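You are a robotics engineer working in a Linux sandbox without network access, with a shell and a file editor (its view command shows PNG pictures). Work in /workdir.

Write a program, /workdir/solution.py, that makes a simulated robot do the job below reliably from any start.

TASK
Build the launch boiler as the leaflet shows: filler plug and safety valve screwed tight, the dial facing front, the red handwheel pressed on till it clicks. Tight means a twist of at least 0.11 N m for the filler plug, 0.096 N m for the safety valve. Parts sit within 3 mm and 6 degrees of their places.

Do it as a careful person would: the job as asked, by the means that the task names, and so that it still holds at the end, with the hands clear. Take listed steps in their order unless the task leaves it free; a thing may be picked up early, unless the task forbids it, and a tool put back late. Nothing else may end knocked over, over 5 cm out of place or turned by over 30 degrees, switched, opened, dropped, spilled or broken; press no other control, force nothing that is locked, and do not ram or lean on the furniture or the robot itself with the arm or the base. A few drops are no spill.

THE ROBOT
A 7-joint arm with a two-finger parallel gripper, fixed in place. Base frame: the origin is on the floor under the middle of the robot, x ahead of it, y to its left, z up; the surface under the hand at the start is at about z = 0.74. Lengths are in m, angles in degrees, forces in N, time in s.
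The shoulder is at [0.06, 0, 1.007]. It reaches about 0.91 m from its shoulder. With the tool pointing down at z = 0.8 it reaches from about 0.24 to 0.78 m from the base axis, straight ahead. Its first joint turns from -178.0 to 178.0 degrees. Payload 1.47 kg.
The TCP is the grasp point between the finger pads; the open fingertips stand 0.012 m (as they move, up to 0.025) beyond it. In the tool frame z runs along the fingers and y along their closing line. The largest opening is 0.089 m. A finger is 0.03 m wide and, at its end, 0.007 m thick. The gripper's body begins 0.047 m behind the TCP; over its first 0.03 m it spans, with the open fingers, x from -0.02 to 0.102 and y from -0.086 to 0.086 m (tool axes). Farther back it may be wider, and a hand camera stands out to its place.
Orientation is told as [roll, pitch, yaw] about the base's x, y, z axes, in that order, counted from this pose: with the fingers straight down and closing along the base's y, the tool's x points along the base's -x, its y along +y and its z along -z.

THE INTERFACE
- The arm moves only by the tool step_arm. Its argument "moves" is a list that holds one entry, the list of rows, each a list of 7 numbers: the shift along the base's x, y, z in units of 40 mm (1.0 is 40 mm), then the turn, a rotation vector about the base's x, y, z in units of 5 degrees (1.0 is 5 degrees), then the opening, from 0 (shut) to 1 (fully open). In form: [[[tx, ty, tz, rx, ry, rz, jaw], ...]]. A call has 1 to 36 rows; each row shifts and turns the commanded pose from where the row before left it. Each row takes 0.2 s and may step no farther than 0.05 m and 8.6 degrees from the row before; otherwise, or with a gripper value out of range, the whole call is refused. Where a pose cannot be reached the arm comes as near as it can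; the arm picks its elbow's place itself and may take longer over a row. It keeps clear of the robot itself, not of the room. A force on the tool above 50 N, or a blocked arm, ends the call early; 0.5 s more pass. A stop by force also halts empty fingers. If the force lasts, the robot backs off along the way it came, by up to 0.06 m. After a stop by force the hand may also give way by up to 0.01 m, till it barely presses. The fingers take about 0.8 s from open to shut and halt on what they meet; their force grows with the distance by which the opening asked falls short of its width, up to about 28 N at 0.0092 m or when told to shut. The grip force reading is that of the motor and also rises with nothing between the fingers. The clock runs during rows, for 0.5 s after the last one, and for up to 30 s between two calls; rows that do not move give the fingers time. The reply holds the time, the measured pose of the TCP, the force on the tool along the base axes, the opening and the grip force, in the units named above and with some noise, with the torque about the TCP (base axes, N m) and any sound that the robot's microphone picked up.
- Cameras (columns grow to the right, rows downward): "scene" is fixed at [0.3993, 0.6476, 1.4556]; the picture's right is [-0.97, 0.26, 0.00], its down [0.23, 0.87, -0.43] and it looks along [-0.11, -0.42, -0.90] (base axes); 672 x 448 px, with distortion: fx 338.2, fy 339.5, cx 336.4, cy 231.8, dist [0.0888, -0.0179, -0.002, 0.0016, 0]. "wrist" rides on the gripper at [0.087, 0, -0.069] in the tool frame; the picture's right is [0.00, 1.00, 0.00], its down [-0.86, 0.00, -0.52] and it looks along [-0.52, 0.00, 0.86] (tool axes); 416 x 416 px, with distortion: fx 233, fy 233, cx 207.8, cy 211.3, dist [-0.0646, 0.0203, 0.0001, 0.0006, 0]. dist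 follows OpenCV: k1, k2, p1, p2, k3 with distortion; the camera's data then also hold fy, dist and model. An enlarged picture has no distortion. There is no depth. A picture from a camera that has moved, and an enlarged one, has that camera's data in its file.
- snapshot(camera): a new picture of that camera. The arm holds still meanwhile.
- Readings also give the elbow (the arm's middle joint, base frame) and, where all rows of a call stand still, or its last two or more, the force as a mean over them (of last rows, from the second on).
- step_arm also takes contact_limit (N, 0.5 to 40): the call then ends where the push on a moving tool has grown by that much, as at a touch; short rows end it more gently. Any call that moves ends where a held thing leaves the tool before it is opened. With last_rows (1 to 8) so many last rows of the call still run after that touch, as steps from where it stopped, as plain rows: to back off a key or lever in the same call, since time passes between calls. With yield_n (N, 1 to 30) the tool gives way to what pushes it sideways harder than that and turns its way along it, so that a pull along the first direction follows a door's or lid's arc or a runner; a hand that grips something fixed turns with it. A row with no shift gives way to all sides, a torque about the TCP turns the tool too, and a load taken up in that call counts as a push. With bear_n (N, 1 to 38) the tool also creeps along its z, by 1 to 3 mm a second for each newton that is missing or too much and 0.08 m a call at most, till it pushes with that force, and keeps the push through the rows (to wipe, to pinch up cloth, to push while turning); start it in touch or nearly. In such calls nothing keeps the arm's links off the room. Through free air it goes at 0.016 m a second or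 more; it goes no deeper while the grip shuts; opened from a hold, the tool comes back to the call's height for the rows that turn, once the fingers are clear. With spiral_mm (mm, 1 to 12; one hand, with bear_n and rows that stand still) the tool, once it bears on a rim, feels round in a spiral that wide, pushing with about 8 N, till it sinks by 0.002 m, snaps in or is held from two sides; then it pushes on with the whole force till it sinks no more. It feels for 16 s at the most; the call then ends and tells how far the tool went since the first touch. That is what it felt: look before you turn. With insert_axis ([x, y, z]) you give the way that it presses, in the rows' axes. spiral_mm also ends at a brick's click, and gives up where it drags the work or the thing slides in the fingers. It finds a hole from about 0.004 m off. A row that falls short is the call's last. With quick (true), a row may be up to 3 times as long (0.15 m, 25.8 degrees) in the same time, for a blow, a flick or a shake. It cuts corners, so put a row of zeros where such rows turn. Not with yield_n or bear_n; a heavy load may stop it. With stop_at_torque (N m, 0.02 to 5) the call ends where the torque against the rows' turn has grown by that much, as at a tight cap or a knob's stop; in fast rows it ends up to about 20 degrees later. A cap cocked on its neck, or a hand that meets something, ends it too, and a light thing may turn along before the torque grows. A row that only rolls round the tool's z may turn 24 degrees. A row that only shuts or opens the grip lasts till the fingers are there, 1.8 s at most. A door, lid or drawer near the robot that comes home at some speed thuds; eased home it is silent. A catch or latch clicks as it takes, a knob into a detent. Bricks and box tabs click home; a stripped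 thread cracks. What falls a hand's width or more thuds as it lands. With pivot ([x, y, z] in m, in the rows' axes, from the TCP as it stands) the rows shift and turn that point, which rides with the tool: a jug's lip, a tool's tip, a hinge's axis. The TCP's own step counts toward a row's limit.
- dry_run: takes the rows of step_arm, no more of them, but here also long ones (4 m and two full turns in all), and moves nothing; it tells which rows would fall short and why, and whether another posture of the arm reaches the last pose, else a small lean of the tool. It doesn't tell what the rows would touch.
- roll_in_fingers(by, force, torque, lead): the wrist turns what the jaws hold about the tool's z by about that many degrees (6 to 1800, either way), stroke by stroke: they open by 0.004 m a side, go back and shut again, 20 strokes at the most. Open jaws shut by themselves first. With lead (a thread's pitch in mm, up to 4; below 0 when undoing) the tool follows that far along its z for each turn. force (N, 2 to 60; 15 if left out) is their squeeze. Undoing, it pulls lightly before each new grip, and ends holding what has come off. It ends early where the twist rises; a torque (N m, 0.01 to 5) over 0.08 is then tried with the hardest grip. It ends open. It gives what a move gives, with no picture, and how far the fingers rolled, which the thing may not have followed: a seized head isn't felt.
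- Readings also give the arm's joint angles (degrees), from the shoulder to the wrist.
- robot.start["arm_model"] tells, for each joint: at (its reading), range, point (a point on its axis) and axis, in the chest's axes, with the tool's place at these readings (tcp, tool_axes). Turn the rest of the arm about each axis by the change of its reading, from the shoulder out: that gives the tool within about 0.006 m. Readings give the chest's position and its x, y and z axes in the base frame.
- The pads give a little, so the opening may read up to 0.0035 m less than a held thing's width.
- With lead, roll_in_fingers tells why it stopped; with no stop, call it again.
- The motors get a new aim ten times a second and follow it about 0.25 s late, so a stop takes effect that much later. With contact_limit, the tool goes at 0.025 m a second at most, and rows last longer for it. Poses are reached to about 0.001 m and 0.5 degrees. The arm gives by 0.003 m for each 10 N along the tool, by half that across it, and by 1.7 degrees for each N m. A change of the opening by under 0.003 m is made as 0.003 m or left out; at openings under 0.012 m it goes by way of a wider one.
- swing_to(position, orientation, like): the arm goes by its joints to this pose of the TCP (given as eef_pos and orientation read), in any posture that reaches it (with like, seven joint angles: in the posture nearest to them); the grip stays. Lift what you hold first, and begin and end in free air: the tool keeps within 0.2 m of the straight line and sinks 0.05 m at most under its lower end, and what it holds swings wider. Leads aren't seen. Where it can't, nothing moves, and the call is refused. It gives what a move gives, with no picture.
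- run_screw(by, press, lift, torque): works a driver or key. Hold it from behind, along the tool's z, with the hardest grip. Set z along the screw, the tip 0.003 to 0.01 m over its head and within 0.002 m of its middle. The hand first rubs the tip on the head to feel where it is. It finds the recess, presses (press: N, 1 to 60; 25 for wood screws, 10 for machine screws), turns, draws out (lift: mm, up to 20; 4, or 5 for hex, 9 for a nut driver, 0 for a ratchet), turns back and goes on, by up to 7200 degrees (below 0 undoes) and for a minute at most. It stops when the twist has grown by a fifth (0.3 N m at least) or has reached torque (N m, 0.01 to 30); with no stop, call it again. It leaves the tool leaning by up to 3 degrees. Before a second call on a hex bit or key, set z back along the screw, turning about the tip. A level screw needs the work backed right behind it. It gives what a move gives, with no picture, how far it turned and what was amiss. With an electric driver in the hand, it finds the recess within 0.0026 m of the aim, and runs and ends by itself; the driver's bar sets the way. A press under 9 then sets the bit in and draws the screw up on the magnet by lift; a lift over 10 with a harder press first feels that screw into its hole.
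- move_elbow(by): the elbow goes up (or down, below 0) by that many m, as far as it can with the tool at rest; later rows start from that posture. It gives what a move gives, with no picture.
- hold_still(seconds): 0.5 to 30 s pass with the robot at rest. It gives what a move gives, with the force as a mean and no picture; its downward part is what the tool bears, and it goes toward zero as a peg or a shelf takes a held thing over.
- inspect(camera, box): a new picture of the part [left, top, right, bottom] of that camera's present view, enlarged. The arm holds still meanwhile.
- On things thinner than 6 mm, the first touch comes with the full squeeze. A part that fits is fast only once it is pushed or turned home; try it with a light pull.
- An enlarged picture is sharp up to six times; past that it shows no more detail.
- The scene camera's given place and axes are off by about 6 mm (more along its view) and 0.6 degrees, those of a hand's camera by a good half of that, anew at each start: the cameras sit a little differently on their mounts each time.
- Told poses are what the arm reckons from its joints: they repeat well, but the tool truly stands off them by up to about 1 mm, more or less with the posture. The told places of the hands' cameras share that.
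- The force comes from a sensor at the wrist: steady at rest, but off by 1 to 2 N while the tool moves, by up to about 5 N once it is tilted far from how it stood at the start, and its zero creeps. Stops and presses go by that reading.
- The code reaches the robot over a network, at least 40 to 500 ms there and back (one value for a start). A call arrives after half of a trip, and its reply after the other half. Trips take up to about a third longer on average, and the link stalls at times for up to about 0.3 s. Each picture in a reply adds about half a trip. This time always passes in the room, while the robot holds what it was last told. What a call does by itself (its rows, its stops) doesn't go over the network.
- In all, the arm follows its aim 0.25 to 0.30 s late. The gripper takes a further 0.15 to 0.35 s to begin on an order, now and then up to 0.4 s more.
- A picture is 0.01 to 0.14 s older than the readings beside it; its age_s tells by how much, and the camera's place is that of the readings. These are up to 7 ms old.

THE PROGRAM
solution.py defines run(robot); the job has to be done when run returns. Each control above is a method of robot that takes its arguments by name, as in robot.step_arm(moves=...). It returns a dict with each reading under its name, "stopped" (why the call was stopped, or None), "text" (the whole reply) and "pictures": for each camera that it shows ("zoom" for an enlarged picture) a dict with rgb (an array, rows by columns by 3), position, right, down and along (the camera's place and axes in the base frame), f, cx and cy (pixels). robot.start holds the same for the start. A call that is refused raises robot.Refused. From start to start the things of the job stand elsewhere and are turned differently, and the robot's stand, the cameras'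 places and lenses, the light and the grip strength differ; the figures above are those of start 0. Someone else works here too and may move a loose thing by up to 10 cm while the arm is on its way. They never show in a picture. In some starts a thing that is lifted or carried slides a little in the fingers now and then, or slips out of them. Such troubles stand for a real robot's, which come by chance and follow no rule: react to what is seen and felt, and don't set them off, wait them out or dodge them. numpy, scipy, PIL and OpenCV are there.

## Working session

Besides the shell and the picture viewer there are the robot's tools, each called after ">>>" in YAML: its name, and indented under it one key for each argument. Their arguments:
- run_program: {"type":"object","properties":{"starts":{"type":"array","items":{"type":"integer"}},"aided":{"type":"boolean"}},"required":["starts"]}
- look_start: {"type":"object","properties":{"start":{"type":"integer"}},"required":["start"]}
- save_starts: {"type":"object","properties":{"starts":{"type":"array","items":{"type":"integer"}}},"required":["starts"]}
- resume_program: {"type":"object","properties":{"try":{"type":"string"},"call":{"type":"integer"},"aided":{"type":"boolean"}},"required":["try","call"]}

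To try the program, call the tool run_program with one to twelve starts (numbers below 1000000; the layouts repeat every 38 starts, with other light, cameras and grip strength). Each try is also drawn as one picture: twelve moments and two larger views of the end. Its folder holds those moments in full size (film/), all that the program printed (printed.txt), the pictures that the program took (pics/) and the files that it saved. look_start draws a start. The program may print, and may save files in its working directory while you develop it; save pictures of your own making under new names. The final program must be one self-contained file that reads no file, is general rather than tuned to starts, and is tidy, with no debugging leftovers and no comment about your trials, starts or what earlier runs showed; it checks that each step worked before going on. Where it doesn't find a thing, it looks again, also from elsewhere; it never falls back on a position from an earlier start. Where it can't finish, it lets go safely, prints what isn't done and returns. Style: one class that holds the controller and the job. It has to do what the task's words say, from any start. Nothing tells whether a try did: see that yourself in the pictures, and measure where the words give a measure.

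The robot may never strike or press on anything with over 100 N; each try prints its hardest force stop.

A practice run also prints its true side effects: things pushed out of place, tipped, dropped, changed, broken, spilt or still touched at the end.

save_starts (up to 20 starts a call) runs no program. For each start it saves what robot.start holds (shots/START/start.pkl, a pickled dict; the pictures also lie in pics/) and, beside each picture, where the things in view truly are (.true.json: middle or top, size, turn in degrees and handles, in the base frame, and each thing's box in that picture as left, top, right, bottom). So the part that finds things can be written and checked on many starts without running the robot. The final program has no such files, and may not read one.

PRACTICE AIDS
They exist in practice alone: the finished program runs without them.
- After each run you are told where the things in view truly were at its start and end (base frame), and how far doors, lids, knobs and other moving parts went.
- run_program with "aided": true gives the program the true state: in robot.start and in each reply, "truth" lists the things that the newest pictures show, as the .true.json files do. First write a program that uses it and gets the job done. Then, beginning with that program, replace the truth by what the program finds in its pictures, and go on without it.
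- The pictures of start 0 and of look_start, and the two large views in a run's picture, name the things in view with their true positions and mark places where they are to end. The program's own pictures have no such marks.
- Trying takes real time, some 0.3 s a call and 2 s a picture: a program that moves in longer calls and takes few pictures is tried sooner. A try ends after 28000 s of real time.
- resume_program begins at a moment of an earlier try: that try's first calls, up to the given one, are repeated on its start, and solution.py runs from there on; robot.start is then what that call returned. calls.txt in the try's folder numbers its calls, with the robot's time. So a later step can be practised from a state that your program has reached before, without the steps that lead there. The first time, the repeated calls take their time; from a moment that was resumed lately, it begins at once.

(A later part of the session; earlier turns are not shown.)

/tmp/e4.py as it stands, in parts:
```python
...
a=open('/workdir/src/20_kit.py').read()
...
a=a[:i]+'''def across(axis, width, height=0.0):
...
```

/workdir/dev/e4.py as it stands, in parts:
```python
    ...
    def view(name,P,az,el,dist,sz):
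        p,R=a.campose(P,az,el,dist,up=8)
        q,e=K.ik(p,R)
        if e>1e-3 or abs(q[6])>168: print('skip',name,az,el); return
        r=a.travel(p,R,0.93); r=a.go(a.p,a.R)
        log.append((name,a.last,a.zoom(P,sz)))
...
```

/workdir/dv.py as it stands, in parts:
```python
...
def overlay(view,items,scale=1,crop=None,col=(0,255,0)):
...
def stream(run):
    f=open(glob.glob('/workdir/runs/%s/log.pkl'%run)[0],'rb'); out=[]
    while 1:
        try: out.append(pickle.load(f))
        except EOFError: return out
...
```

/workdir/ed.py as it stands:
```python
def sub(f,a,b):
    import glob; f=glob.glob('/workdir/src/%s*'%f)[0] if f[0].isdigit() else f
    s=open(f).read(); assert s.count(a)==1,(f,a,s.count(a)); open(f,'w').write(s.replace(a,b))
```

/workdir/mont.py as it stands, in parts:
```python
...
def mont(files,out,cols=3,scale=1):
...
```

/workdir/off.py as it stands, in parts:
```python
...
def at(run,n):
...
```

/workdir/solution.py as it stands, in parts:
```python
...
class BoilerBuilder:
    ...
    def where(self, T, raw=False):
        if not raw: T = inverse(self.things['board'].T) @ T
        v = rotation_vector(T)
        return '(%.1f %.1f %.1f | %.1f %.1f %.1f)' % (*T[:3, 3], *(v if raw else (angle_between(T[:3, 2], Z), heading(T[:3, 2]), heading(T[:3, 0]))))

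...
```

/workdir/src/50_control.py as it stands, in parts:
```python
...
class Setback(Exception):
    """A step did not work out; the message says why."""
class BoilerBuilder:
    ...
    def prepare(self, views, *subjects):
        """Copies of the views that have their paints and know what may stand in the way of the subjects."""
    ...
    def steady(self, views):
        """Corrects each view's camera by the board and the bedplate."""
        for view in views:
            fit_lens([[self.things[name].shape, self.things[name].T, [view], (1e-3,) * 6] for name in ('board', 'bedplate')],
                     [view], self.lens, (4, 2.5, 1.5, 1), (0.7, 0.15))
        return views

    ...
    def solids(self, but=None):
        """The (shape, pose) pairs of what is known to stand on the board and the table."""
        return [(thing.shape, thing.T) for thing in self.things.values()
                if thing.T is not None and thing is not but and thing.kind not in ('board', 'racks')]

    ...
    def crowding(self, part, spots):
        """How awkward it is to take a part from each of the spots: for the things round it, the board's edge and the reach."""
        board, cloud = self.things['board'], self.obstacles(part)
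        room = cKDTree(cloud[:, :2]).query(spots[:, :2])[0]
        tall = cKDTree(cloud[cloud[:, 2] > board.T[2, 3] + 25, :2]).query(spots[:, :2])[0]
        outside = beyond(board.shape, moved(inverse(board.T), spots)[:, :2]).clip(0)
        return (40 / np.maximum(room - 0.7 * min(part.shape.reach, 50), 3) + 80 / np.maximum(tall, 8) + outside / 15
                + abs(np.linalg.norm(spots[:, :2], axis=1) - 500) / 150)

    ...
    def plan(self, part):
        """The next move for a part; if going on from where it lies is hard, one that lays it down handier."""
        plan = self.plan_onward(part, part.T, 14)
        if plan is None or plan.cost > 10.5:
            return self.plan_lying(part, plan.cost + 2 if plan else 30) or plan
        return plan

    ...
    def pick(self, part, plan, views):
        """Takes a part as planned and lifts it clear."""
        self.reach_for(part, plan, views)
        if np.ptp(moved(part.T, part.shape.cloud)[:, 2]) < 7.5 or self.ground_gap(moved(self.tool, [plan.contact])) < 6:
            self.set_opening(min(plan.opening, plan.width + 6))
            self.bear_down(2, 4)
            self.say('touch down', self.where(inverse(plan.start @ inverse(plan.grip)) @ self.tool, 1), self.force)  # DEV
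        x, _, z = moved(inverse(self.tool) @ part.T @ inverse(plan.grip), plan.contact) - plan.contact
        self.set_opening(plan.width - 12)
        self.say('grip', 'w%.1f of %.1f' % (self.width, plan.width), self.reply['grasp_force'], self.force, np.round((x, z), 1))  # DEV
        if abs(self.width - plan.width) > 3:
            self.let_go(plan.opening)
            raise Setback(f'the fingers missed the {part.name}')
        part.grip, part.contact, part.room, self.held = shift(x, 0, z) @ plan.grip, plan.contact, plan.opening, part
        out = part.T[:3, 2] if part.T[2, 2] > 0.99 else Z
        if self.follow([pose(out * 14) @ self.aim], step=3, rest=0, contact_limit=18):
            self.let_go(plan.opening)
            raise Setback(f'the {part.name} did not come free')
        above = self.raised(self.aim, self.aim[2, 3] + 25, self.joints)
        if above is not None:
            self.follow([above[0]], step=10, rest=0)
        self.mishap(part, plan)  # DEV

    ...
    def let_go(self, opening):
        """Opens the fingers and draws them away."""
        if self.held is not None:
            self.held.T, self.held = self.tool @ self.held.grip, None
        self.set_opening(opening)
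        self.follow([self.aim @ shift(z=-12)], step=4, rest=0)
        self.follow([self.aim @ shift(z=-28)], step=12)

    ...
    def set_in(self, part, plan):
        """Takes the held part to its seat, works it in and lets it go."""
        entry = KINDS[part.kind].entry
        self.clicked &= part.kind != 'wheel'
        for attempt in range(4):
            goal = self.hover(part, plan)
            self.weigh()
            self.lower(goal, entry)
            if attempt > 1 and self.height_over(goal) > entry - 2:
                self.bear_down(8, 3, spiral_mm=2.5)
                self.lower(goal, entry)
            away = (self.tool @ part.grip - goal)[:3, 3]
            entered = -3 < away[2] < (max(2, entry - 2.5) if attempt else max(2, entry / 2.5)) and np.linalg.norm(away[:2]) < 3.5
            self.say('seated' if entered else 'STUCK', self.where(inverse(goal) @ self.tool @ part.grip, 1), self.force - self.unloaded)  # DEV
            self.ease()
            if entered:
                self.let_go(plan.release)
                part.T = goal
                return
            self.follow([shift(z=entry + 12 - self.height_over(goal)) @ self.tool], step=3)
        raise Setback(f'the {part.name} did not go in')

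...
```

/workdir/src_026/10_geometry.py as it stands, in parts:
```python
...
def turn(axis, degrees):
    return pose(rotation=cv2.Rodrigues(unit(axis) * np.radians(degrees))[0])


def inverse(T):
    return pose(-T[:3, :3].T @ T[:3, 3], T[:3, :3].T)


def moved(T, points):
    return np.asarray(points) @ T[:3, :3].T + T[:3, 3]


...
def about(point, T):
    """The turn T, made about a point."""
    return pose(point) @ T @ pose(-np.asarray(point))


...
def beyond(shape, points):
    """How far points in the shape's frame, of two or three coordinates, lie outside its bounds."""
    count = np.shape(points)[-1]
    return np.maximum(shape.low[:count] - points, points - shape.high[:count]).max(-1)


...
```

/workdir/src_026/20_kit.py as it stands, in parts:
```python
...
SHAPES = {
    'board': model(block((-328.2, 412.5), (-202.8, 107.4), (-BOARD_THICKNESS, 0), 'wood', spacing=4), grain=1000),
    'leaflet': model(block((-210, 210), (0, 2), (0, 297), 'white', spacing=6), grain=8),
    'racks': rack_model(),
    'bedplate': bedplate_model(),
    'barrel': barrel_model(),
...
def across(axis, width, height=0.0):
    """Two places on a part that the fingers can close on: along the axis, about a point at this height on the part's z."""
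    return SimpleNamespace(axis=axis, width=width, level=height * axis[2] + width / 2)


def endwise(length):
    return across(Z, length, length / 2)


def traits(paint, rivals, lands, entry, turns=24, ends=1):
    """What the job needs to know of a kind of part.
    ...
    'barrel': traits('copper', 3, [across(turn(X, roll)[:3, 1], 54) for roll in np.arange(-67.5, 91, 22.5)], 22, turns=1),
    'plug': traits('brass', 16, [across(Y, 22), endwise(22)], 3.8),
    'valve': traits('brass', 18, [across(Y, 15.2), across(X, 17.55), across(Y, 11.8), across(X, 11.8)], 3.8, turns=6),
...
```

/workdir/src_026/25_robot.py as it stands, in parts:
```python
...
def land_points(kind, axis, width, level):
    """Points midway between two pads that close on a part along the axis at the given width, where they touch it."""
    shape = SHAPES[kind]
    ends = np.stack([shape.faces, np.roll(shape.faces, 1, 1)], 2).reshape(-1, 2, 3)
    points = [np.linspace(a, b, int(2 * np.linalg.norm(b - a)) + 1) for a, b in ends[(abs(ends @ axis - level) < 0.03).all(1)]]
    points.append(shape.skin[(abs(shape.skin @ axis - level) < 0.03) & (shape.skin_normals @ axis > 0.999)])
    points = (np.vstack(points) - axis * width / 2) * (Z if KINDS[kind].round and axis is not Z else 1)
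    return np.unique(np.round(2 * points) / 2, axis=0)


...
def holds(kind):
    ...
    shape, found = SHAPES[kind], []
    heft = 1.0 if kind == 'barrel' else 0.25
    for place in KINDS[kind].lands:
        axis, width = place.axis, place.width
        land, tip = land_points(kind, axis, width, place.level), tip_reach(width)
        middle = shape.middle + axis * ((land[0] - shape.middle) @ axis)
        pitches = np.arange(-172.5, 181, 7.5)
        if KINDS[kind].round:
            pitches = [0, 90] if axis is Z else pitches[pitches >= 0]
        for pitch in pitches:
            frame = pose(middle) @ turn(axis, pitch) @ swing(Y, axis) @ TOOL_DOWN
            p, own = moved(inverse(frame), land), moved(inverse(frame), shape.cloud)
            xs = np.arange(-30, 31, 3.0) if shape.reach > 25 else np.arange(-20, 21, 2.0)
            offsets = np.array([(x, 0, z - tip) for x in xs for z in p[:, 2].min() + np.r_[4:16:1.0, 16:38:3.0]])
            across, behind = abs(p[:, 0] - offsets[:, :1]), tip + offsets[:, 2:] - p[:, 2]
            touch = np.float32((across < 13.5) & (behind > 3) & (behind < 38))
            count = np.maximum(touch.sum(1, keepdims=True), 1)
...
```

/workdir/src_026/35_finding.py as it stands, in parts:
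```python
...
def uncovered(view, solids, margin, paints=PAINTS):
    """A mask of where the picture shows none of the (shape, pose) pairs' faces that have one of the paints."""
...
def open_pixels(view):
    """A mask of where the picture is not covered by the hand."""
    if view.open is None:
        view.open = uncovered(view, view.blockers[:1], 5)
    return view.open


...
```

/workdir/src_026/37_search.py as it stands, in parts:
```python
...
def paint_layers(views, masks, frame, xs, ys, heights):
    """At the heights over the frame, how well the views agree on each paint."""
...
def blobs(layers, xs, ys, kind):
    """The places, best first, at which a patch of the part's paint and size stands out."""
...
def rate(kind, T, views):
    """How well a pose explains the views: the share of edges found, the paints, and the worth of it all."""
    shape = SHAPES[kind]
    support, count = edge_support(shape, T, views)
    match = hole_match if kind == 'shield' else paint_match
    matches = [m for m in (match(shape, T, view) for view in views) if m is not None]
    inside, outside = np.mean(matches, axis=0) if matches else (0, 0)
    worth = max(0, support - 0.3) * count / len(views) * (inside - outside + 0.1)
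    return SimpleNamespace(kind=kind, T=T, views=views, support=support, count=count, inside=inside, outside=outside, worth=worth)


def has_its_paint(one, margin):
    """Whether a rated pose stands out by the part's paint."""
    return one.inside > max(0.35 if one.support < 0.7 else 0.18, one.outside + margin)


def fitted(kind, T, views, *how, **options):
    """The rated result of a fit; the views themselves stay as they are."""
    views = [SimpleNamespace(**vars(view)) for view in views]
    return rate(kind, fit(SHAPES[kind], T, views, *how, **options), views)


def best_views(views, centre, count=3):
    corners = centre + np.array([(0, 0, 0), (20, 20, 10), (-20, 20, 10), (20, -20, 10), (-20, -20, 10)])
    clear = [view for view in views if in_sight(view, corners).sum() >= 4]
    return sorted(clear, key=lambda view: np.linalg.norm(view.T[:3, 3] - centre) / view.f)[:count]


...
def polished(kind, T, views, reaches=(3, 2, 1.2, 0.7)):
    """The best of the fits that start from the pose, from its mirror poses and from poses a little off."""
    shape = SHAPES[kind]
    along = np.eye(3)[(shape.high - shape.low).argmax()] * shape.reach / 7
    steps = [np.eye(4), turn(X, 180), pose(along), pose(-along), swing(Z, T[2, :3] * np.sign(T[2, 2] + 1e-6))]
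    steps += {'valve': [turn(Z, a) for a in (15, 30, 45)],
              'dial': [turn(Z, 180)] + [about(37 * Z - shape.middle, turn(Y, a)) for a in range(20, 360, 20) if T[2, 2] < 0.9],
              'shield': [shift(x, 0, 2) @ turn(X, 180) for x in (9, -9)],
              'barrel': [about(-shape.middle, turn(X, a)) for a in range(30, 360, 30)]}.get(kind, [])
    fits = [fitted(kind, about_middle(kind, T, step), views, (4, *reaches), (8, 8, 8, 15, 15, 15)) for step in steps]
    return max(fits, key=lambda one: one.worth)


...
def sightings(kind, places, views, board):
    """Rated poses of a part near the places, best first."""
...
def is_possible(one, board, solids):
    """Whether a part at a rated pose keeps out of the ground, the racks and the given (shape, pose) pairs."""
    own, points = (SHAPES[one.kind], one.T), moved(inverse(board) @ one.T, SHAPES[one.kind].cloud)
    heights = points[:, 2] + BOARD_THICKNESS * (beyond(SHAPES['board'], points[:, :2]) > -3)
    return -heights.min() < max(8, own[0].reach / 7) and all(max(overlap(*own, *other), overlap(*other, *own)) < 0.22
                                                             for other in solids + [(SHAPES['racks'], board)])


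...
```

```bash
cd /workdir && cat t46.py; python - <<'E'
from off import *
S=stream('026_start190'); K=[x for x in S if 'picture' in x]
print([(k['n'],round(k['time']),k['picture']['rgb'].size//1000) for k in K if 116<k['n']<152 or 189<k['n']<279])
E
```

```text
from off import *
ims=[]
def test(run,ns,name,xy):
    b=at(run,ns[0]); b.things[name].T=None; vs=b.steady([b.view(n) for n in ns]); t0=time.time(); B=b.things['board'].T
    solids=[(t.shape,t.T) for t in b.things.values() if t.T is not None and t.kind not in ('board','racks')]
    print(perches(b.things[name].kind,b.prepare(vs),B,solids)[:6], '%.1fs'%(time.time()-t0))
    b.find_missing(vs,(xy[0]-150,xy[0]+150),(xy[1]-150,xy[1]+150),True); print(run,ns,'%.0fs'%(time.time()-t0))
    T=b.things[name].T
    return [overlay(v,[(b.things[name].shape,T)] if T is not None else [],crop=(moved(B,xy),70,330)) for v in vs[:4]]
ims+=test('024_start163',[283,296,302,308],'wheel',(90,0,120))
ims+=test('024_start163',[312,314,316,318],'wheel',(90,0,120))
ims+=test('024_start165',[299,300,301,274],'separator top',(160,0,85))
ims+=test('024_start165',[304,306,308,310],'separator top',(160,0,85))
mont(ims,'v/a.png',4)
[(117, 1141, 54), (118, 1155, 61), (119, 1166, 169), (120, 1182, 91), (121, 1185, 166), (122, 1219, 240), (123, 1219, 60), (124, 1223, 291), (125, 1223, 68), (126, 1228, 240), (127, 1228, 59), (128, 1240, 254), (129, 1240, 62), (130, 1245, 381), (131, 1245, 69), (132, 1251, 241), (133, 1251, 63), (134, 1256, 209), (135, 1260, 213), (136, 1276, 219), (137, 1310, 235), (138, 1310, 61), (139, 1314, 278), (140, 1314, 70), (141, 1319, 213), (142, 1319, 61), (143, 1331, 240), (144, 1331, 58), (145, 1336, 292), (146, 1336, 67), (147, 1340, 330), (148, 1340, 64), (149, 1346, 111), (150, 1361, 103), (151, 1364, 107), (190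, 1659, 106), (191, 1659, 60), (192, 1659, 57), (193, 1659, 56), (194, 1659, 50), (195, 1659, 56), (196, 1659, 56), (197, 1659, 56), (198, 1674, 65), (199, 1674, 56), (200, 1679, 170), (201, 1694, 86), (202, 1696, 90), (203, 1729, 228), (204, 1729, 59), (205, 1734, 244), (206, 1734, 65), (207, 1739, 243), (208, 1739, 61), (209, 1750, 226), (210, 1750, 55), (211, 1754, 263), (212, 1754, 63), (213, 1759, 168), (214, 1759, 59), (215, 1763, 216), (216, 1778, 221), (217, 1781, 215), (218, 1815, 238), (219, 1815, 62), (220, 1820, 279), (221, 1820, 69), (222, 1824, 239), (223, 1824, 61), (224, 1836, 254), (225, 1836, 61), (226, 1841, 302), (227, 1841, 71), (228, 1845, 234), (229, 1845, 61), (230, 1850, 212), (231, 1854, 223), (232, 1866, 103), (233, 1898, 230), (234, 1898, 59), (235, 1902, 272), (236, 1902, 69), (237, 1908, 233), (238, 1908, 61), (239, 1921, 238), (240, 1921, 60), (241, 1926, 291), (242, 1926, 69), (243, 1930, 340), (244, 1930, 62), (245, 1937, 114), (246, 1953, 106), (247, 1956, 104), (248, 1992, 167), (249, 1992, 58), (250, 1996, 173), (251, 1996, 64), (252, 2001, 165), (253, 2001, 57), (254, 2010, 224), (255, 2010, 62), (256, 2028, 353), (257, 2028, 68), (258, 2033, 171), (259, 2033, 62), (260, 2038, 104), (261, 2043, 216), (262, 2048, 116), (263, 2080, 155), (264, 2080, 62), (265, 2085, 169), (266, 2085, 65), (267, 2103, 157), (268, 2103, 61), (269, 2116, 140), (270, 2116, 54), (271, 2121, 186), (272, 2121, 66), (273, 2125, 174), (274, 2125, 62), (275, 2134, 107), (276, 2147, 109), (277, 2150, 180), (278, 2164, 57)]
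```

```bash
cd /workdir && cat > t64.py <<'E'
from off import *
run='026_start190'
def test(ns,xs,ys,truth):
    b=at(run,ns[0]); b.things['barrel'].T=None; vs=b.steady([b.view(n) for n in ns]); B=b.things['board'].T
    views=b.prepare(vs); xs,ys=np.arange(*xs,2.0),np.arange(*ys,2.0); solids=b.solids()
    layers = paint_layers(views, [uncovered(view, solids, 3) & open_pixels(view) for view in views], B, xs, ys, (-5, 7, 19))
    pl=blobs(layers, xs, ys, 'barrel')[:3]; print(ns,pl.tolist())
    c=sightings('barrel', moved(B, pl), views, B)
    for one in c[:4]:
        p=polished('barrel',one.T,one.views)
        print('  ',b.where(one.T),'s%.2f i%.2f o%.2f w%.0f'%(one.support,one.inside,one.outside,one.worth),is_possible(one,B,solids),'->',b.where(p.T),'s%.2f w%.0f'%(p.support,p.worth),is_possible(p,B,solids))
    T=at(run,truth).things['barrel'].T
    one=fitted('barrel',T,best_views(views,moved(T,SHAPES['barrel'].middle)),(3,2,1.2,0.7))
    print('   true',b.where(one.T),'s%.2f i%.2f o%.2f w%.0f'%(one.support,one.inside,one.outside,one.worth),is_possible(one,B,solids), moved(inverse(B)@one.T,SHAPES['barrel'].middle))
    return [overlay(v,[(SHAPES['barrel'],T)],scale=400/max(v.rgb.shape[:2])) for v in vs[:3]]
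ims=test([200,201,202],(-380,-80),(-150,150),281)
test([203,205,207,209,211,213,215,216,217],(-480,540),(-242,240),281)
test([218,220,222,224,226,228,230,231,232],(-480,540),(-242,240),281)
ims+=test([119,120,121],(-400,-100),(-320,-20),155)
test([122,124,126,128,130,132,134,135,136],(-480,540),(-242,240),155)
mont(ims,'v/a.png',3)
E
python t64.py
```

```text
[200, 201, 202] [[-248.0, 10.0, 19.0]]
   (-226.4 3.7 30.9 | 163.6 -94.2 173.1) s0.27 i0.52 o0.00 w0 True -> (-226.9 3.8 29.1 | 166.8 84.7 175.2) s0.45 w36 True
   (-224.2 1.3 28.2 | 137.5 81.8 171.6) s0.21 i0.52 o0.06 w0 True -> (-226.2 1.3 30.7 | 136.2 82.7 172.2) s0.23 w0 True
   (-228.4 8.8 19.7 | 121.3 90.3 0.0) s0.21 i0.66 o0.13 w0 True -> (-229.2 8.5 21.5 | 121.6 90.0 -0.1) s0.22 w0 True
   (-223.9 1.1 30.7 | 105.4 80.9 171.1) s0.20 i0.50 o0.03 w0 True -> (-226.6 1.6 30.6 | 106.0 81.5 171.4) s0.21 w0 True
   true (-226.9 3.8 29.2 | 119.7 85.2 -4.8) s0.59 i0.77 o0.00 w115 True [-212.65    9.09   25.56]
[203, 205, 207, 209, 211, 213, 215, 216, 217] [[-244.0, 8.0, 19.0], [66.0, -146.0, 7.0], [228.0, -242.0, -5.0]]
   (-229.9 3.8 20.6 | 120.2 82.1 -8.0) s0.21 i0.71 o0.03 w0 True -> (-229.4 3.9 22.8 | 145.3 84.1 -5.4) s0.34 w14 False
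   (194.0 -219.0 79.2 | 91.0 -157.6 114.2) s0.24 i0.34 o0.30 w0 True -> (194.0 -219.0 79.3 | 91.0 -157.8 114.1) s0.23 w0 True
   (-219.8 -1.8 58.0 | 163.8 170.7 -0.7) s0.19 i0.64 o0.01 w0 True -> (-220.4 -2.3 58.0 | 162.8 164.1 -1.1) s0.23 w0 True
   (-222.3 2.5 84.1 | 128.5 139.0 -1.5) s0.17 i0.60 o0.03 w0 True -> (-221.9 1.9 87.1 | 128.6 142.4 -1.7) s0.18 w0 True
   true (-227.0 3.7 28.9 | 119.7 84.8 -4.8) s0.49 i0.77 o0.01 w72 True [-212.68    9.03   25.33]
[218, 220, 222, 224, 226, 228, 230, 231, 232] [[-256.0, 8.0, 19.0], [64.0, -146.0, 7.0], [-2.0, -146.0, 7.0]]
   (-228.0 4.3 28.9 | 151.4 88.0 178.3) s0.23 i0.53 o0.05 w0 True -> (-227.8 3.9 29.6 | 175.9 -83.1 176.5) s0.32 w4 False
   (-219.4 6.9 23.5 | 105.3 89.9 -0.4) s0.16 i0.62 o0.12 w0 True -> (-220.7 6.6 24.2 | 104.4 89.4 -1.1) s0.19 w0 True
   (-223.1 5.3 25.3 | 108.6 81.1 171.8) s0.24 i0.51 o0.09 w0 True -> (-224.7 3.8 27.9 | 110.4 82.3 173.3) s0.31 w3 True
   (83.4 -114.0 105.7 | 89.4 -32.2 -121.1) s0.16 i0.04 o0.01 w0 True -> (83.6 -113.7 105.5 | 89.2 -32.6 -121.2) s0.16 w0 True
   true (-227.1 3.4 29.4 | 119.0 85.1 -4.7) s0.53 i0.73 o0.01 w83 True [-212.81    8.77   25.81]
[119, 120, 121] [[-250.0, -182.0, 19.0]]
   (-233.4 -183.4 26.3 | 30.6 -62.4 28.3) s0.34 i0.67 o0.04 w18 True -> (-234.2 -182.3 26.6 | 34.6 -61.8 29.3) s0.38 w42 True
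   (-234.8 -179.0 17.3 | 44.7 -63.3 -152.9) s0.19 i0.46 o0.05 w0 True -> (-235.6 -179.6 18.1 | 42.9 -63.5 -152.7) s0.20 w0 True
   (-234.6 -183.2 34.8 | 133.0 -61.6 27.9) s0.24 i0.55 o0.02 w0 True -> (-235.4 -182.2 30.9 | 40.4 -61.2 29.5) s0.33 w16 True
   (-237.2 -184.9 25.7 | 139.7 -62.3 -152.4) s0.22 i0.41 o0.06 w0 True -> (-234.2 -183.3 28.0 | 141.3 -59.5 -151.6) s0.27 w0 True
   true (-234.8 -181.9 27.2 | 38.6 -61.0 30.7) s0.60 i0.73 o0.00 w159 True [-220.68 -178.93   33.3 ]
[122, 124, 126, 128, 130, 132, 134, 135, 136] [[-256.0, -190.0, 19.0], [64.0, -146.0, 7.0], [118.0, -242.0, -5.0]]
   (-233.1 -183.5 26.7 | 41.6 -62.5 27.8) s0.24 i0.66 o0.04 w0 True -> (-232.9 -182.9 27.2 | 39.9 -62.3 28.6) s0.27 w0 True
   (-229.1 -179.1 37.7 | 124.5 -47.0 33.3) s0.20 i0.58 o0.10 w0 True -> (-243.5 -186.0 36.0 | 124.2 -47.5 32.5) s0.30 w1 True
   (-233.1 -186.6 22.5 | 18.2 -60.0 27.6) s0.23 i0.62 o0.10 w0 True -> (-232.5 -184.7 24.4 | 21.3 -61.7 28.0) s0.25 w0 True
   (7.3 -137.3 40.9 | 87.4 -92.6 -3.3) s0.16 i0.06 o0.02 w0 True -> (7.6 -136.3 42.2 | 88.1 -92.8 -3.4) s0.15 w0 True
   true (-234.1 -182.1 26.6 | 38.8 -61.0 30.8) s0.49 i0.73 o0.00 w90 True [-219.98 -179.18   32.78]
```

View /workdir/v/a.png

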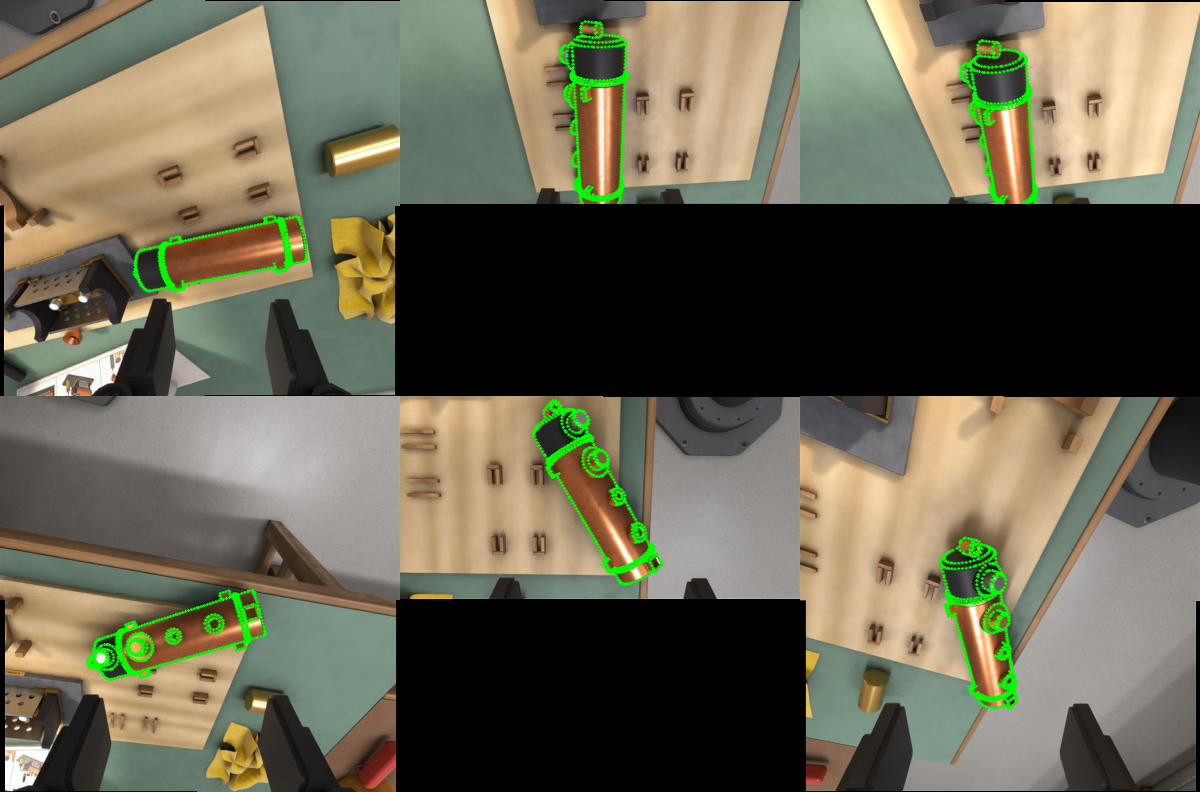

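```bash
cd /workdir && sed -n 95,191p src/30_vision.py
```

```text
    along = unit(t[:, :2] * p[:, 2:] - p[:, :2] * t[:, 2:])
    across = np.c_[-along[:, 1], along[:, 0]]
    pixel_size = p[:, 2] / view.f
    spread = max(reach / np.median(pixel_size), 1.5)
    stride = max(1.0, spread / 16)
    steps = np.arange(-np.ceil(spread / stride) - 2, np.ceil(spread / stride) + 3) * stride
    line = pixels[:, None] + steps[None, :, None] * across[:, None]
    side = max(1.5, min(4.0, 0.5 / np.median(pixel_size))) * along[:, None]
    strips = [sample(view.tones, line + k * side) for k in (-1, 0, 1)]
    strip = sum(strips) / 3
    strength = np.linalg.norm(strip[:, 2:] - strip[:, :-2], axis=2)
    slant = np.linalg.norm(strips[2] - strips[0], axis=2)[:, 1:-1] / np.linalg.norm(side[0])
    left, here, right = strength[:, :-2], strength[:, 1:-1], strength[:, 2:]
    merit = here / (here + 0.1) * (here >= left) * (here > right) * (slant[:, 1:-1] < 0.6 * here + 0.01)
    off = steps[2:-2] if reach < 2.5 else 2.5 * (steps[2:-2] - (across @ common_shift(merit, across) * stride)[:, None])
    best = (merit * np.exp(-(off / (0.7 * spread)) ** 2)).argmax(1)
    pick = np.arange(len(best)), best
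    fine = 0.5 * (right[pick] - left[pick]) / np.maximum(2 * here[pick] - left[pick] - right[pick], 1e-6)
    gaps = (steps[2:-2][best] + np.clip(fine, -0.5, 0.5) * stride) * pixel_size
    push = np.c_[across, -(across * p[:, :2]).sum(1) / p[:, 2]]
    own = push @ C[:3, :3]
    return SimpleNamespace(gaps=gaps, weights=merit[pick], pixel_size=pixel_size,
                           by_thing=np.c_[own, np.cross(points, own)], by_camera=-np.c_[push, np.cross(p, push)])


def robust(match, reach):
    scale = np.maximum(0.35 * reach, 0.6 * match.pixel_size)
    return match.weights / (1 + (match.gaps / scale) ** 2) ** 2


def fit(shape, T, views, reaches=(3, 2, 1.2, 0.7, 0.5), give=(5, 5, 5, 10, 10, 10), about=None):
    """Moves the model onto its edges in the views, and each view sideways as far as its play allows.

    `give` is the model's freedom (mm, degrees) along its own axes, or along those of the frame `about`."""
    own = np.eye(4) if about is None else inverse(about) @ T
    R = own[:3, :3]
    carry = np.block([[R, np.cross(own[:3, 3], R.T).T], [0 * R, R]]) / np.r_[give[:3], np.radians(give[3:])][:, None]
    stiffness = np.diag(np.r_[np.zeros(6), np.repeat([view.play for view in views], 2) ** -2.0])
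    stiffness[:6, :6] = carry.T @ carry
    start, slips = T, np.zeros(2 * len(views))
    for reach in reaches:
        seen = [(view, *edges_in_view(shape, T, view)) for view in views]
        for _ in range(3):
            H, g = stiffness.copy(), -stiffness @ np.r_[departure(start, T), slips]
            for k, (view, points, tangents) in enumerate(seen):
                if len(points) > 5:
                    m, columns = match_edges(view, T, points, tangents, reach), np.r_[0:6, 6 + 2 * k, 7 + 2 * k]
                    J, w = np.c_[m.by_thing, m.by_camera[:, :2]], robust(m, reach) / (0.4 + m.pixel_size) ** 2
                    H[np.ix_(columns, columns)] += (J.T * w) @ J
                    g[columns] += (J.T * w) @ m.gaps
            step = np.linalg.solve(H, g)
            T, slips = nudged(T, step[:6]), slips + step[6:]
            for view, slip in zip(views, step[6:].reshape(-1, 2)):
                view.T = view.T @ shift(*slip)
    return T


def edge_support(shape, T, views):
    """The share of the model's edges in sight that lie on an edge of the pictures, and their number."""
    found = count = 0
    for view in views:
        points, tangents = edges_in_view(shape, T, view)
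        if len(points) > 5:
            m = match_edges(view, T, points, tangents, 0.7)
            found += (np.minimum(m.weights / 0.4, 1) * (abs(m.gaps) < 0.35 + 0.5 * m.pixel_size)).sum()
            count += len(points)
    return found / max(count, 1), count


def fit_lens(things, views, lens, reaches, play=(4.0, 0.5)):
    """Fits the camera's seat on the hand together with the things, each a [shape, pose, views, give] list."""
    for view in views:
        view.T = view.told @ lens
    gives = np.array([np.repeat(play, 3)] + [thing[3] for thing in things], float) * np.repeat((1, np.pi / 180), 3)
    starts = [lens] + [thing[1] for thing in things]
    for reach in reaches:
        seen = [[(view, *edges_in_view(shape, T, view)) for view in own] for shape, T, own, _ in things]
        for _ in range(3):
            H = np.diag(gives.ravel() ** -2)
            g = -H @ np.concatenate([departure(start, T) for start, T in zip(starts, [lens] + [thing[1] for thing in things])])
            for k, (_, T, _, _) in enumerate(things):
                columns = np.r_[0:6, 6 + 6 * k:12 + 6 * k]
                for view, points, tangents in seen[k]:
                    if len(points) > 5:
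                        m = match_edges(view, T, points, tangents, reach)
                        J, w = np.c_[m.by_camera, m.by_thing], robust(m, reach) / (0.2 + m.pixel_size) ** 2
                        H[np.ix_(columns, columns)] += (J.T * w) @ J
                        g[columns] += (J.T * w) @ m.gaps
            step = np.linalg.solve(H, g)
            lens = nudged(lens, step[:6])
            for view in views:
                view.T = view.told @ lens
            for k, thing in enumerate(things):
                thing[1] = nudged(thing[1], step[6 + 6 * k:12 + 6 * k])
    return lens
```

```bash
cd /workdir && cat > t65.py <<'E'
from off import *
import time
run='026_start190'
def pol2(kind,T,views,reaches=(3,2,1.2,0.7)):
    shape=SHAPES[kind]
    rough=[fitted(kind, about(moved(T,shape.middle),turn(Z,a))@T@turn(Z,end), views, (9,7,5,4,3,2), (15,15,15,20,15,15)) for a in (0,4,-4) for end in (0,180)]
    T=max(rough,key=lambda o:o.support*o.count*o.inside).T
    return polished(kind,T,views)
def pol3(kind,T,views):
    shape=SHAPES[kind]
    fits=[fitted(kind, T@turn(Z,end)@turn(X,a), views, (9,6,4,3,2,1.2,0.7), (15,15,15,20,15,15)) for a in range(0,360,30) for end in (0,180)]
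    return max(fits,key=lambda o:o.support*o.count*o.inside)
def test(ns,xs,ys,truth):
    b=at(run,ns[0]); b.things['barrel'].T=None; vs=b.steady([b.view(n) for n in ns]); B=b.things['board'].T
    views=b.prepare(vs); xs,ys=np.arange(*xs,2.0),np.arange(*ys,2.0); solids=b.solids()
    layers = paint_layers(views, [uncovered(view, solids, 3) & open_pixels(view) for view in views], B, xs, ys, (-5, 7, 19))
    pl=blobs(layers, xs, ys, 'barrel')[:3]; print(ns,b.where(at(run,truth).things['barrel'].T))
    c=[o for o in sightings('barrel', moved(B, pl), views, B) if has_its_paint(o,0.1)]
    for one in c[:3]:
        out=[]
        for f in (pol2,pol3):
            t=time.time(); p=f('barrel',one.T,one.views); out+=[b.where(p.T),'s%.2f %.0fs'%(p.support,time.time()-t)]
        print('  ',b.where(one.T),'s%.2f'%one.support,'->',*out)
test([200,201,202],(-380,-80),(-150,150),281)
test([203,205,207,209,211,213,215,216,217],(-480,540),(-242,240),281)
test([218,220,222,224,226,228,230,231,232],(-480,540),(-242,240),281)
test([119,120,121],(-400,-100),(-320,-20),155)
test([122,124,126,128,130,132,134,135,136],(-480,540),(-242,240),155)
E
python t65.py
```

```text
[200, 201, 202] (-226.3 2.9 29.5 | 119.8 85.2 -4.8)
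   (-226.4 3.7 30.9 | 163.6 -94.2 173.1) s0.27 -> (-226.9 3.8 29.2 | 119.7 85.2 -4.8) s0.59 4s (-226.9 3.8 29.2 | 119.7 85.2 -4.8) s0.59 6s
   (-224.2 1.3 28.2 | 137.5 81.8 171.6) s0.21 -> (-226.8 3.8 29.2 | 134.3 85.0 -4.8) s0.53 4s (-226.7 3.6 29.3 | 118.8 84.9 -4.9) s0.59 6s
   (-228.4 8.8 19.7 | 121.3 90.3 0.0) s0.21 -> (-226.9 3.8 29.2 | 119.7 85.2 -4.8) s0.59 4s (-226.4 4.0 30.5 | 140.2 83.9 -4.3) s0.40 6s
[203, 205, 207, 209, 211, 213, 215, 216, 217] (-226.3 2.9 29.5 | 119.8 85.2 -4.8)
   (-229.9 3.8 20.6 | 120.2 82.1 -8.0) s0.21 -> (-227.0 3.8 29.0 | 120.8 85.0 -4.8) s0.48 4s (-227.1 3.8 29.5 | 121.0 85.2 -4.7) s0.50 6s
   (-219.8 -1.8 58.0 | 163.8 170.7 -0.7) s0.19 -> (-227.2 3.1 51.6 | 159.2 125.9 -4.2) s0.29 4s (-224.3 -1.6 58.7 | 119.0 99.8 -1.3) s0.25 6s
   (-222.3 2.5 84.1 | 128.5 139.0 -1.5) s0.17 -> (-221.1 1.1 90.3 | 129.9 151.6 -2.4) s0.21 4s (-219.9 1.0 89.6 | 51.4 -39.4 -2.6) s0.20 7s
[218, 220, 222, 224, 226, 228, 230, 231, 232] (-226.3 2.9 29.5 | 119.8 85.2 -4.8)
   (-228.0 4.3 28.9 | 151.4 88.0 178.3) s0.23 -> (-227.1 3.4 29.4 | 119.0 85.1 -4.7) s0.53 4s (-227.1 3.4 29.4 | 119.1 85.2 -4.7) s0.53 7s
   (-219.4 6.9 23.5 | 105.3 89.9 -0.4) s0.16 -> (-227.2 3.5 29.3 | 108.6 85.3 -4.6) s0.43 5s (-226.8 3.9 28.1 | 170.3 -101.9 -3.9) s0.37 7s
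   (-223.1 5.3 25.3 | 108.6 81.1 171.8) s0.24 -> (-227.1 3.4 29.4 | 119.1 85.2 -4.7) s0.53 5s (-227.0 3.3 29.4 | 118.2 85.0 -4.8) s0.55 7s
[119, 120, 121] (-234.3 -181.7 26.3 | 38.7 -60.9 30.5)
   (-233.4 -183.4 26.3 | 30.6 -62.4 28.3) s0.34 -> (-234.8 -181.9 27.2 | 38.6 -61.0 30.7) s0.60 5s (-234.8 -181.9 27.2 | 38.6 -61.0 30.7) s0.60 7s
   (-234.8 -179.0 17.3 | 44.7 -63.3 -152.9) s0.19 -> (-234.8 -181.9 27.2 | 38.6 -61.0 30.7) s0.60 5s (-234.8 -181.9 27.2 | 38.6 -61.0 30.7) s0.60 7s
   (-234.6 -183.2 34.8 | 133.0 -61.6 27.9) s0.24 -> (-235.1 -182.2 27.4 | 158.2 117.4 30.7) s0.49 4s (-234.8 -181.9 27.2 | 38.6 -61.0 30.7) s0.60 7s
[122, 124, 126, 128, 130, 132, 134, 135, 136] (-234.3 -181.7 26.3 | 38.7 -60.9 30.5)
   (-233.1 -183.5 26.7 | 41.6 -62.5 27.8) s0.24 -> (-234.9 -182.2 28.1 | 39.3 -60.7 30.9) s0.51 3s (-234.9 -182.2 28.1 | 39.3 -60.7 30.9) s0.51 5s
   (-229.1 -179.1 37.7 | 124.5 -47.0 33.3) s0.20 -> (-232.2 -180.3 43.1 | 124.9 -51.7 30.0) s0.24 3s (-234.6 -178.3 41.3 | 41.9 -70.1 32.8) s0.24 5s
   (-233.1 -186.6 22.5 | 18.2 -60.0 27.6) s0.23 -> (-235.0 -182.3 28.0 | 152.3 118.6 30.9) s0.39 3s (-234.2 -181.5 27.6 | 40.9 -61.8 29.3) s0.30 4s
```

```bash
cd /workdir && python - <<'E'
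from ed import sub
sub('37','''    shape = SHAPES[kind]
    along = np.eye(3)''','''    shape = SHAPES[kind]
    if kind == 'barrel':
        starts = [about(T[:3, 3], turn(Z, yaw)) @ T @ turn(Z, end) for yaw in (0, 4, -4) for end in (0, 180)]
        T = max((fitted(kind, start, views, (9, 7, 5, 4, 3, 2), (15, 15, 15, 20, 15, 15)) for start in starts),
                key=lambda one: one.support * one.count * one.inside).T
    along = np.eye(3)''')
sub('37',"turn(X, a)) for a in range(30, 360, 30)]}","turn(X, a)) for a in range(20, 360, 20)]}")
sub('37',"worth = max(0, support - 0.3) *","worth = max(support - 0.3, support / 30) *")
sub('20',"'plug': traits('brass', 16, [across(Y, 22), endwise(22)], 3.8),","'plug': traits('brass', 16, [across(Y, 22)], 3.8),")
sub('25',"pitches = [0, 90] if axis is Z else","pitches = [90] if axis is Z else")
sub('50','''            self.let_go(plan.opening)
            raise Setback(f'the fingers missed''','''            part.tried_holds[plan.width, plan.pitch] += 1.5
            self.let_go(plan.opening)
            raise Setback(f'the fingers missed''')
sub('50','''            away = (self.tool @ part.grip - goal)[:3, 3]
            entered = -3 < away[2] <''','''            away, lowest = (self.tool @ part.grip - goal)[:3, 3], -5 if (self.force - self.unloaded)[2] > 2 else -3
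            entered = lowest < away[2] <''')
sub('50','''        """How awkward it is to take a part from each of the spots: for the things round it, the board's edge and the reach."""''','''        """How ill each of the spots suits a part: for the things round it, the edges of board and table, and the reach."""''')
sub('50','''        outside = beyond(board.shape, moved(inverse(board.T), spots)[:, :2]).clip(0)
        return (40 / np.maximum(room - 0.7 * min(part.shape.reach, 50), 3) + 80 / np.maximum(tall, 8) + outside / 15
                + abs(''','''        flat = moved(inverse(board.T), spots)[:, :2]
        edges = beyond(board.shape, flat).clip(0) / 15 + (-140 - flat[:, 1]).clip(0) / 40
        return (40 / np.maximum(room - 0.7 * min(part.shape.reach, 50), 3) + 80 / np.maximum(tall, 8) + edges
                + abs(''')
E
python t64.py | cut -c1-170; cat t21.py
```

```text
[200, 201, 202] [[-248.0, 10.0, 19.0]]
   (-226.5 0.4 31.3 | 146.7 82.6 -7.9) s0.26 i0.67 o0.04 w3 True -> (-226.9 3.8 29.2 | 119.7 85.2 -4.8) s0.59 w115 True
   (-227.0 -2.0 29.8 | 74.6 80.5 -9.5) s0.21 i0.59 o0.05 w2 True -> (-226.8 3.8 29.2 | 121.0 85.1 -4.8) s0.57 w108 True
   (-226.4 3.7 30.9 | 163.6 -94.2 173.1) s0.27 i0.52 o0.00 w2 True -> (-226.8 3.8 29.2 | 120.9 85.1 -4.8) s0.57 w109 True
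   (-226.2 5.3 32.9 | 138.6 -97.9 172.1) s0.27 i0.48 o0.02 w2 True -> (-226.9 3.8 29.2 | 119.7 85.2 -4.8) s0.59 w115 True
   true (-226.9 3.8 29.2 | 119.7 85.2 -4.8) s0.59 i0.77 o0.00 w115 True [-212.65    9.09   25.56]
[203, 205, 207, 209, 211, 213, 215, 216, 217] [[-244.0, 8.0, 19.0], [66.0, -146.0, 7.0], [228.0, -242.0, -5.0]]
   (-229.9 3.8 20.6 | 120.2 82.1 -8.0) s0.21 i0.71 o0.03 w3 True -> (-227.0 3.8 29.0 | 120.8 84.9 -4.8) s0.48 w69 True
   (-219.8 -1.8 58.0 | 163.8 170.7 -0.7) s0.19 i0.64 o0.01 w2 True -> (-232.5 4.0 40.2 | 19.8 -43.4 -4.5) s0.22 w3 True
   (-222.3 2.5 84.1 | 128.5 139.0 -1.5) s0.17 i0.60 o0.03 w1 True -> (-221.2 1.2 89.3 | 46.1 -0.5 -2.4) s0.20 w2 True
   (170.2 -215.7 85.0 | 90.6 13.6 102.6) s0.18 i0.39 o0.26 w0 True -> (166.4 -213.2 90.7 | 90.0 19.1 109.1) s0.24 w1 True
   true (-227.0 3.7 28.9 | 119.7 84.8 -4.8) s0.49 i0.77 o0.01 w72 True [-212.68    9.03   25.33]
[218, 220, 222, 224, 226, 228, 230, 231, 232] [[-256.0, 8.0, 19.0], [64.0, -146.0, 7.0], [-2.0, -146.0, 7.0]]
   (-223.1 5.3 25.3 | 108.6 81.1 171.8) s0.24 i0.51 o0.09 w2 True -> (-227.1 3.4 29.4 | 119.1 85.2 -4.7) s0.53 w81 True
   (-228.0 4.3 28.9 | 151.4 88.0 178.3) s0.23 i0.53 o0.05 w2 True -> (-227.0 3.4 29.4 | 119.2 85.2 -4.7) s0.52 w80 True
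   (-219.4 6.9 23.5 | 105.3 89.9 -0.4) s0.16 i0.62 o0.12 w1 True -> (-227.0 3.4 29.4 | 119.6 85.2 -4.6) s0.51 w76 True
   (-8.5 -120.8 114.1 | 89.7 145.0 107.0) s0.14 i0.06 o0.01 w0 True -> (4.5 -122.6 101.7 | 88.9 -175.5 -33.7) s0.16 w0 True
   true (-227.1 3.4 29.4 | 119.0 85.1 -4.7) s0.53 i0.73 o0.01 w83 True [-212.81    8.77   25.81]
[119, 120, 121] [[-250.0, -182.0, 19.0]]
   (-233.4 -183.4 26.3 | 30.6 -62.4 28.3) s0.34 i0.67 o0.04 w18 True -> (-234.8 -181.9 27.2 | 38.6 -61.0 30.7) s0.60 w158 True
   (-234.6 -183.2 34.8 | 133.0 -61.6 27.9) s0.24 i0.55 o0.02 w3 True -> (-234.8 -181.9 27.2 | 38.6 -61.0 30.7) s0.60 w158 True
   (-236.8 -181.1 32.9 | 178.3 -40.5 35.1) s0.23 i0.56 o0.03 w2 True -> (-234.8 -182.0 27.3 | 38.7 -60.9 30.7) s0.60 w158 True
   (-234.8 -179.0 17.3 | 44.7 -63.3 -152.9) s0.19 i0.46 o0.05 w2 True -> (-234.8 -181.9 27.2 | 38.6 -61.0 30.7) s0.60 w157 True
   true (-234.8 -181.9 27.2 | 38.6 -61.0 30.7) s0.60 i0.73 o0.00 w159 True [-220.68 -178.93   33.3 ]
[122, 124, 126, 128, 130, 132, 134, 135, 136] [[-256.0, -190.0, 19.0], [64.0, -146.0, 7.0], [118.0, -242.0, -5.0]]
   (-233.1 -183.5 26.7 | 41.6 -62.5 27.8) s0.24 i0.66 o0.04 w3 True -> (-234.9 -182.2 28.1 | 39.3 -60.7 30.9) s0.51 w100 True
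   (-233.1 -186.6 22.5 | 18.2 -60.0 27.6) s0.23 i0.62 o0.10 w3 True -> (-234.9 -182.2 28.0 | 39.4 -60.7 30.9) s0.51 w100 True
   (-229.1 -179.1 37.7 | 124.5 -47.0 33.3) s0.20 i0.58 o0.10 w2 True -> (-233.1 -174.1 36.7 | 48.2 -64.3 36.5) s0.22 w3 True
   (7.3 -137.3 40.9 | 87.4 -92.6 -3.3) s0.16 i0.06 o0.02 w0 True -> (6.0 -140.9 36.6 | 21.0 -36.1 176.9) s0.17 w1 False
   true (-234.1 -182.1 26.6 | 38.8 -61.0 30.8) s0.49 i0.73 o0.00 w90 True [-219.98 -179.18   32.78]
from off import *
for s in [int(a) for a in sys.argv[1:]]:
    b=builder(s); out=[]; t0=time.time()
    for name,host,seat in STEPS:
        p=b.things[name]; o=''; t=time.time(); plan=None
        try:
            for _ in range(4):
                if p.T is None: raise Setback('none')
                plan=b.plan(p)
                if plan is None: raise Setback('x')
                o+=' %s%.1f/%.0f/w%.0f'%('' if plan.spin is not None else 'via ',plan.cost,plan.pitch,plan.width)
                p.T=plan.goal
                if plan.spin is not None: break
                R=pose(rotation=p.T[:3,:3]); p.T=b.resting(p,moved(p.T,p.shape.middle)*(1,1,0)+Z*(b.table+12),swing(R[:3,2],Z)@R if R[2,2]>.9 else R)
        except Setback as e: o+=' FAIL'; 
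        p.T=b.things[host].T@seat; p.host=host
        if 'via' in o or 'FAIL' in o or plan.cost>3 or time.time()-t>3 or s==7: out.append('%s%s (%.0fs)'%(name,o,time.time()-t))
    print(s,'t%.0f'%(time.time()-t0),' | '.join(out),flush=True)
```

```bash
cd /workdir && (python t21.py 0 2 3 4 5 7 > a.txt & python t21.py 10 17 20 27 32 35 > b.txt; wait); cat a.txt b.txt | cut -c1-420
```

```text
0 t54 wick 1 2.9/0/w12 (12s) | wick 2 2.9/0/w12 (9s) | barrel 1.3/0/w54 (3s) | plug 1.7/0/w22 (4s) | separator 3.6/45/w36 (5s) | funnel via 8.2/98/w22 0.9/0/w22 (3s) | funnel top 1.6/0/w30 (4s)
2 t56 wick 1 2.7/0/w12 (10s) | wick 2 2.8/0/w12 (10s) | plug 1.7/0/w22 (4s) | dome via 2.7/120/w30 5.6/45/w30 (19s)
3 t52 wick 1 2.7/0/w12 (9s) | wick 2 2.7/0/w12 (10s) | plug 1.7/0/w22 (4s) | dome 5.0/68/w30 (8s) | funnel top via 8.1/120/w30 5.0/68/w30 (12s)
4 t54 wick 1 2.7/0/w12 (9s) | wick 2 2.7/0/w12 (10s) | plug 1.7/0/w22 (4s) | valve via 3.3/90/w18 6.3/45/w12 (11s) | dome via 9.1/98/w30 1.7/8/w30 (9s) | wheel 1.9/0/w32 (3s) | separator top 2.1/15/w16 (4s) | funnel top 6.7/82/w30 (1s)
5 t65 wick 1 4.8/22/w12 (3s) | wick 2 2.7/0/w12 (10s) | plug 9.9/82/w22 (16s) | dome 1.4/0/w30 (3s) | wheel 2.1/0/w32 (4s) | separator via 3.3/135/w36 3.8/45/w36 (18s) | separator top 3.7/60/w16 (5s) | funnel top FAIL (3s)
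7 t60 burner 1.0/0/w30 (1s) | wick 1 3.2/8/w12 (7s) | wick 2 3.0/8/w12 (10s) | saddle 1 0.9/0/w12 (0s) | saddle 2 0.9/0/w12 (0s) | shield 1 0.8/0/w4 (0s) | shield 2 0.8/0/w4 (0s) | barrel 2.6/0/w54 (0s) | plug via 2.1/90/w22 4.5/45/w22 (20s) | valve 1.4/0/w12 (2s) | dome 1.4/0/w30 (3s) | dial 0.8/0/w12 (0s) | wheel 1.9/0/w32 (3s) | separator 5.5/68/w36 (6s) | separator top 1.9/15/w16 (5s) | bend 1.0/0/w6 (0s) | funne
10 t101 wick 1 5.5/15/w12 (6s) | wick 2 2.8/0/w12 (9s) | barrel 1.3/0/w54 (3s) | plug via 2.7/82/w22 5.0/52/w22 (37s) | wheel 2.1/0/w32 (4s) | separator via 3.3/128/w36 5.1/75/w36 (21s) | separator top 2.2/22/w16 (8s)
17 t60 burner via 3.3/52/w84 1.0/0/w30 (10s) | wick 1 2.7/0/w12 (8s) | wick 2 3.5/8/w12 (4s) | plug via 3.2/90/w22 4.7/52/w22 (22s) | dome 1.8/8/w30 (4s) | wheel 2.6/38/w32 (3s) | funnel top 1.6/0/w30 (4s)
20 t51 wick 1 2.7/0/w12 (10s) | wick 2 3.1/0/w12 (5s) | plug 1.7/0/w22 (4s) | dome via 3.1/128/w30 4.9/68/w30 (18s) | wheel 2.2/30/w32 (4s) | separator top 3.0/45/w16 (5s)
27 t54 wick 1 2.7/0/w12 (8s) | wick 2 2.7/0/w12 (11s) | plug via 9.7/75/w22 1.4/0/w22 (15s) | separator 4.7/68/w36 (5s)
32 t38 wick 1 6.7/75/w12 (4s) | wick 2 2.7/0/w12 (9s) | plug 5.8/60/w22 (6s) | separator top 2.2/22/w16 (9s)
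35 t53 wick 1 6.9/68/w12 (9s) | wick 2 2.7/0/w12 (11s) | plug 1.7/0/w22 (4s) | valve 8.0/75/w18 (4s) | separator 4.3/60/w36 (5s) | funnel via 1.8/105/w22 3.4/45/w22 (10s)
```

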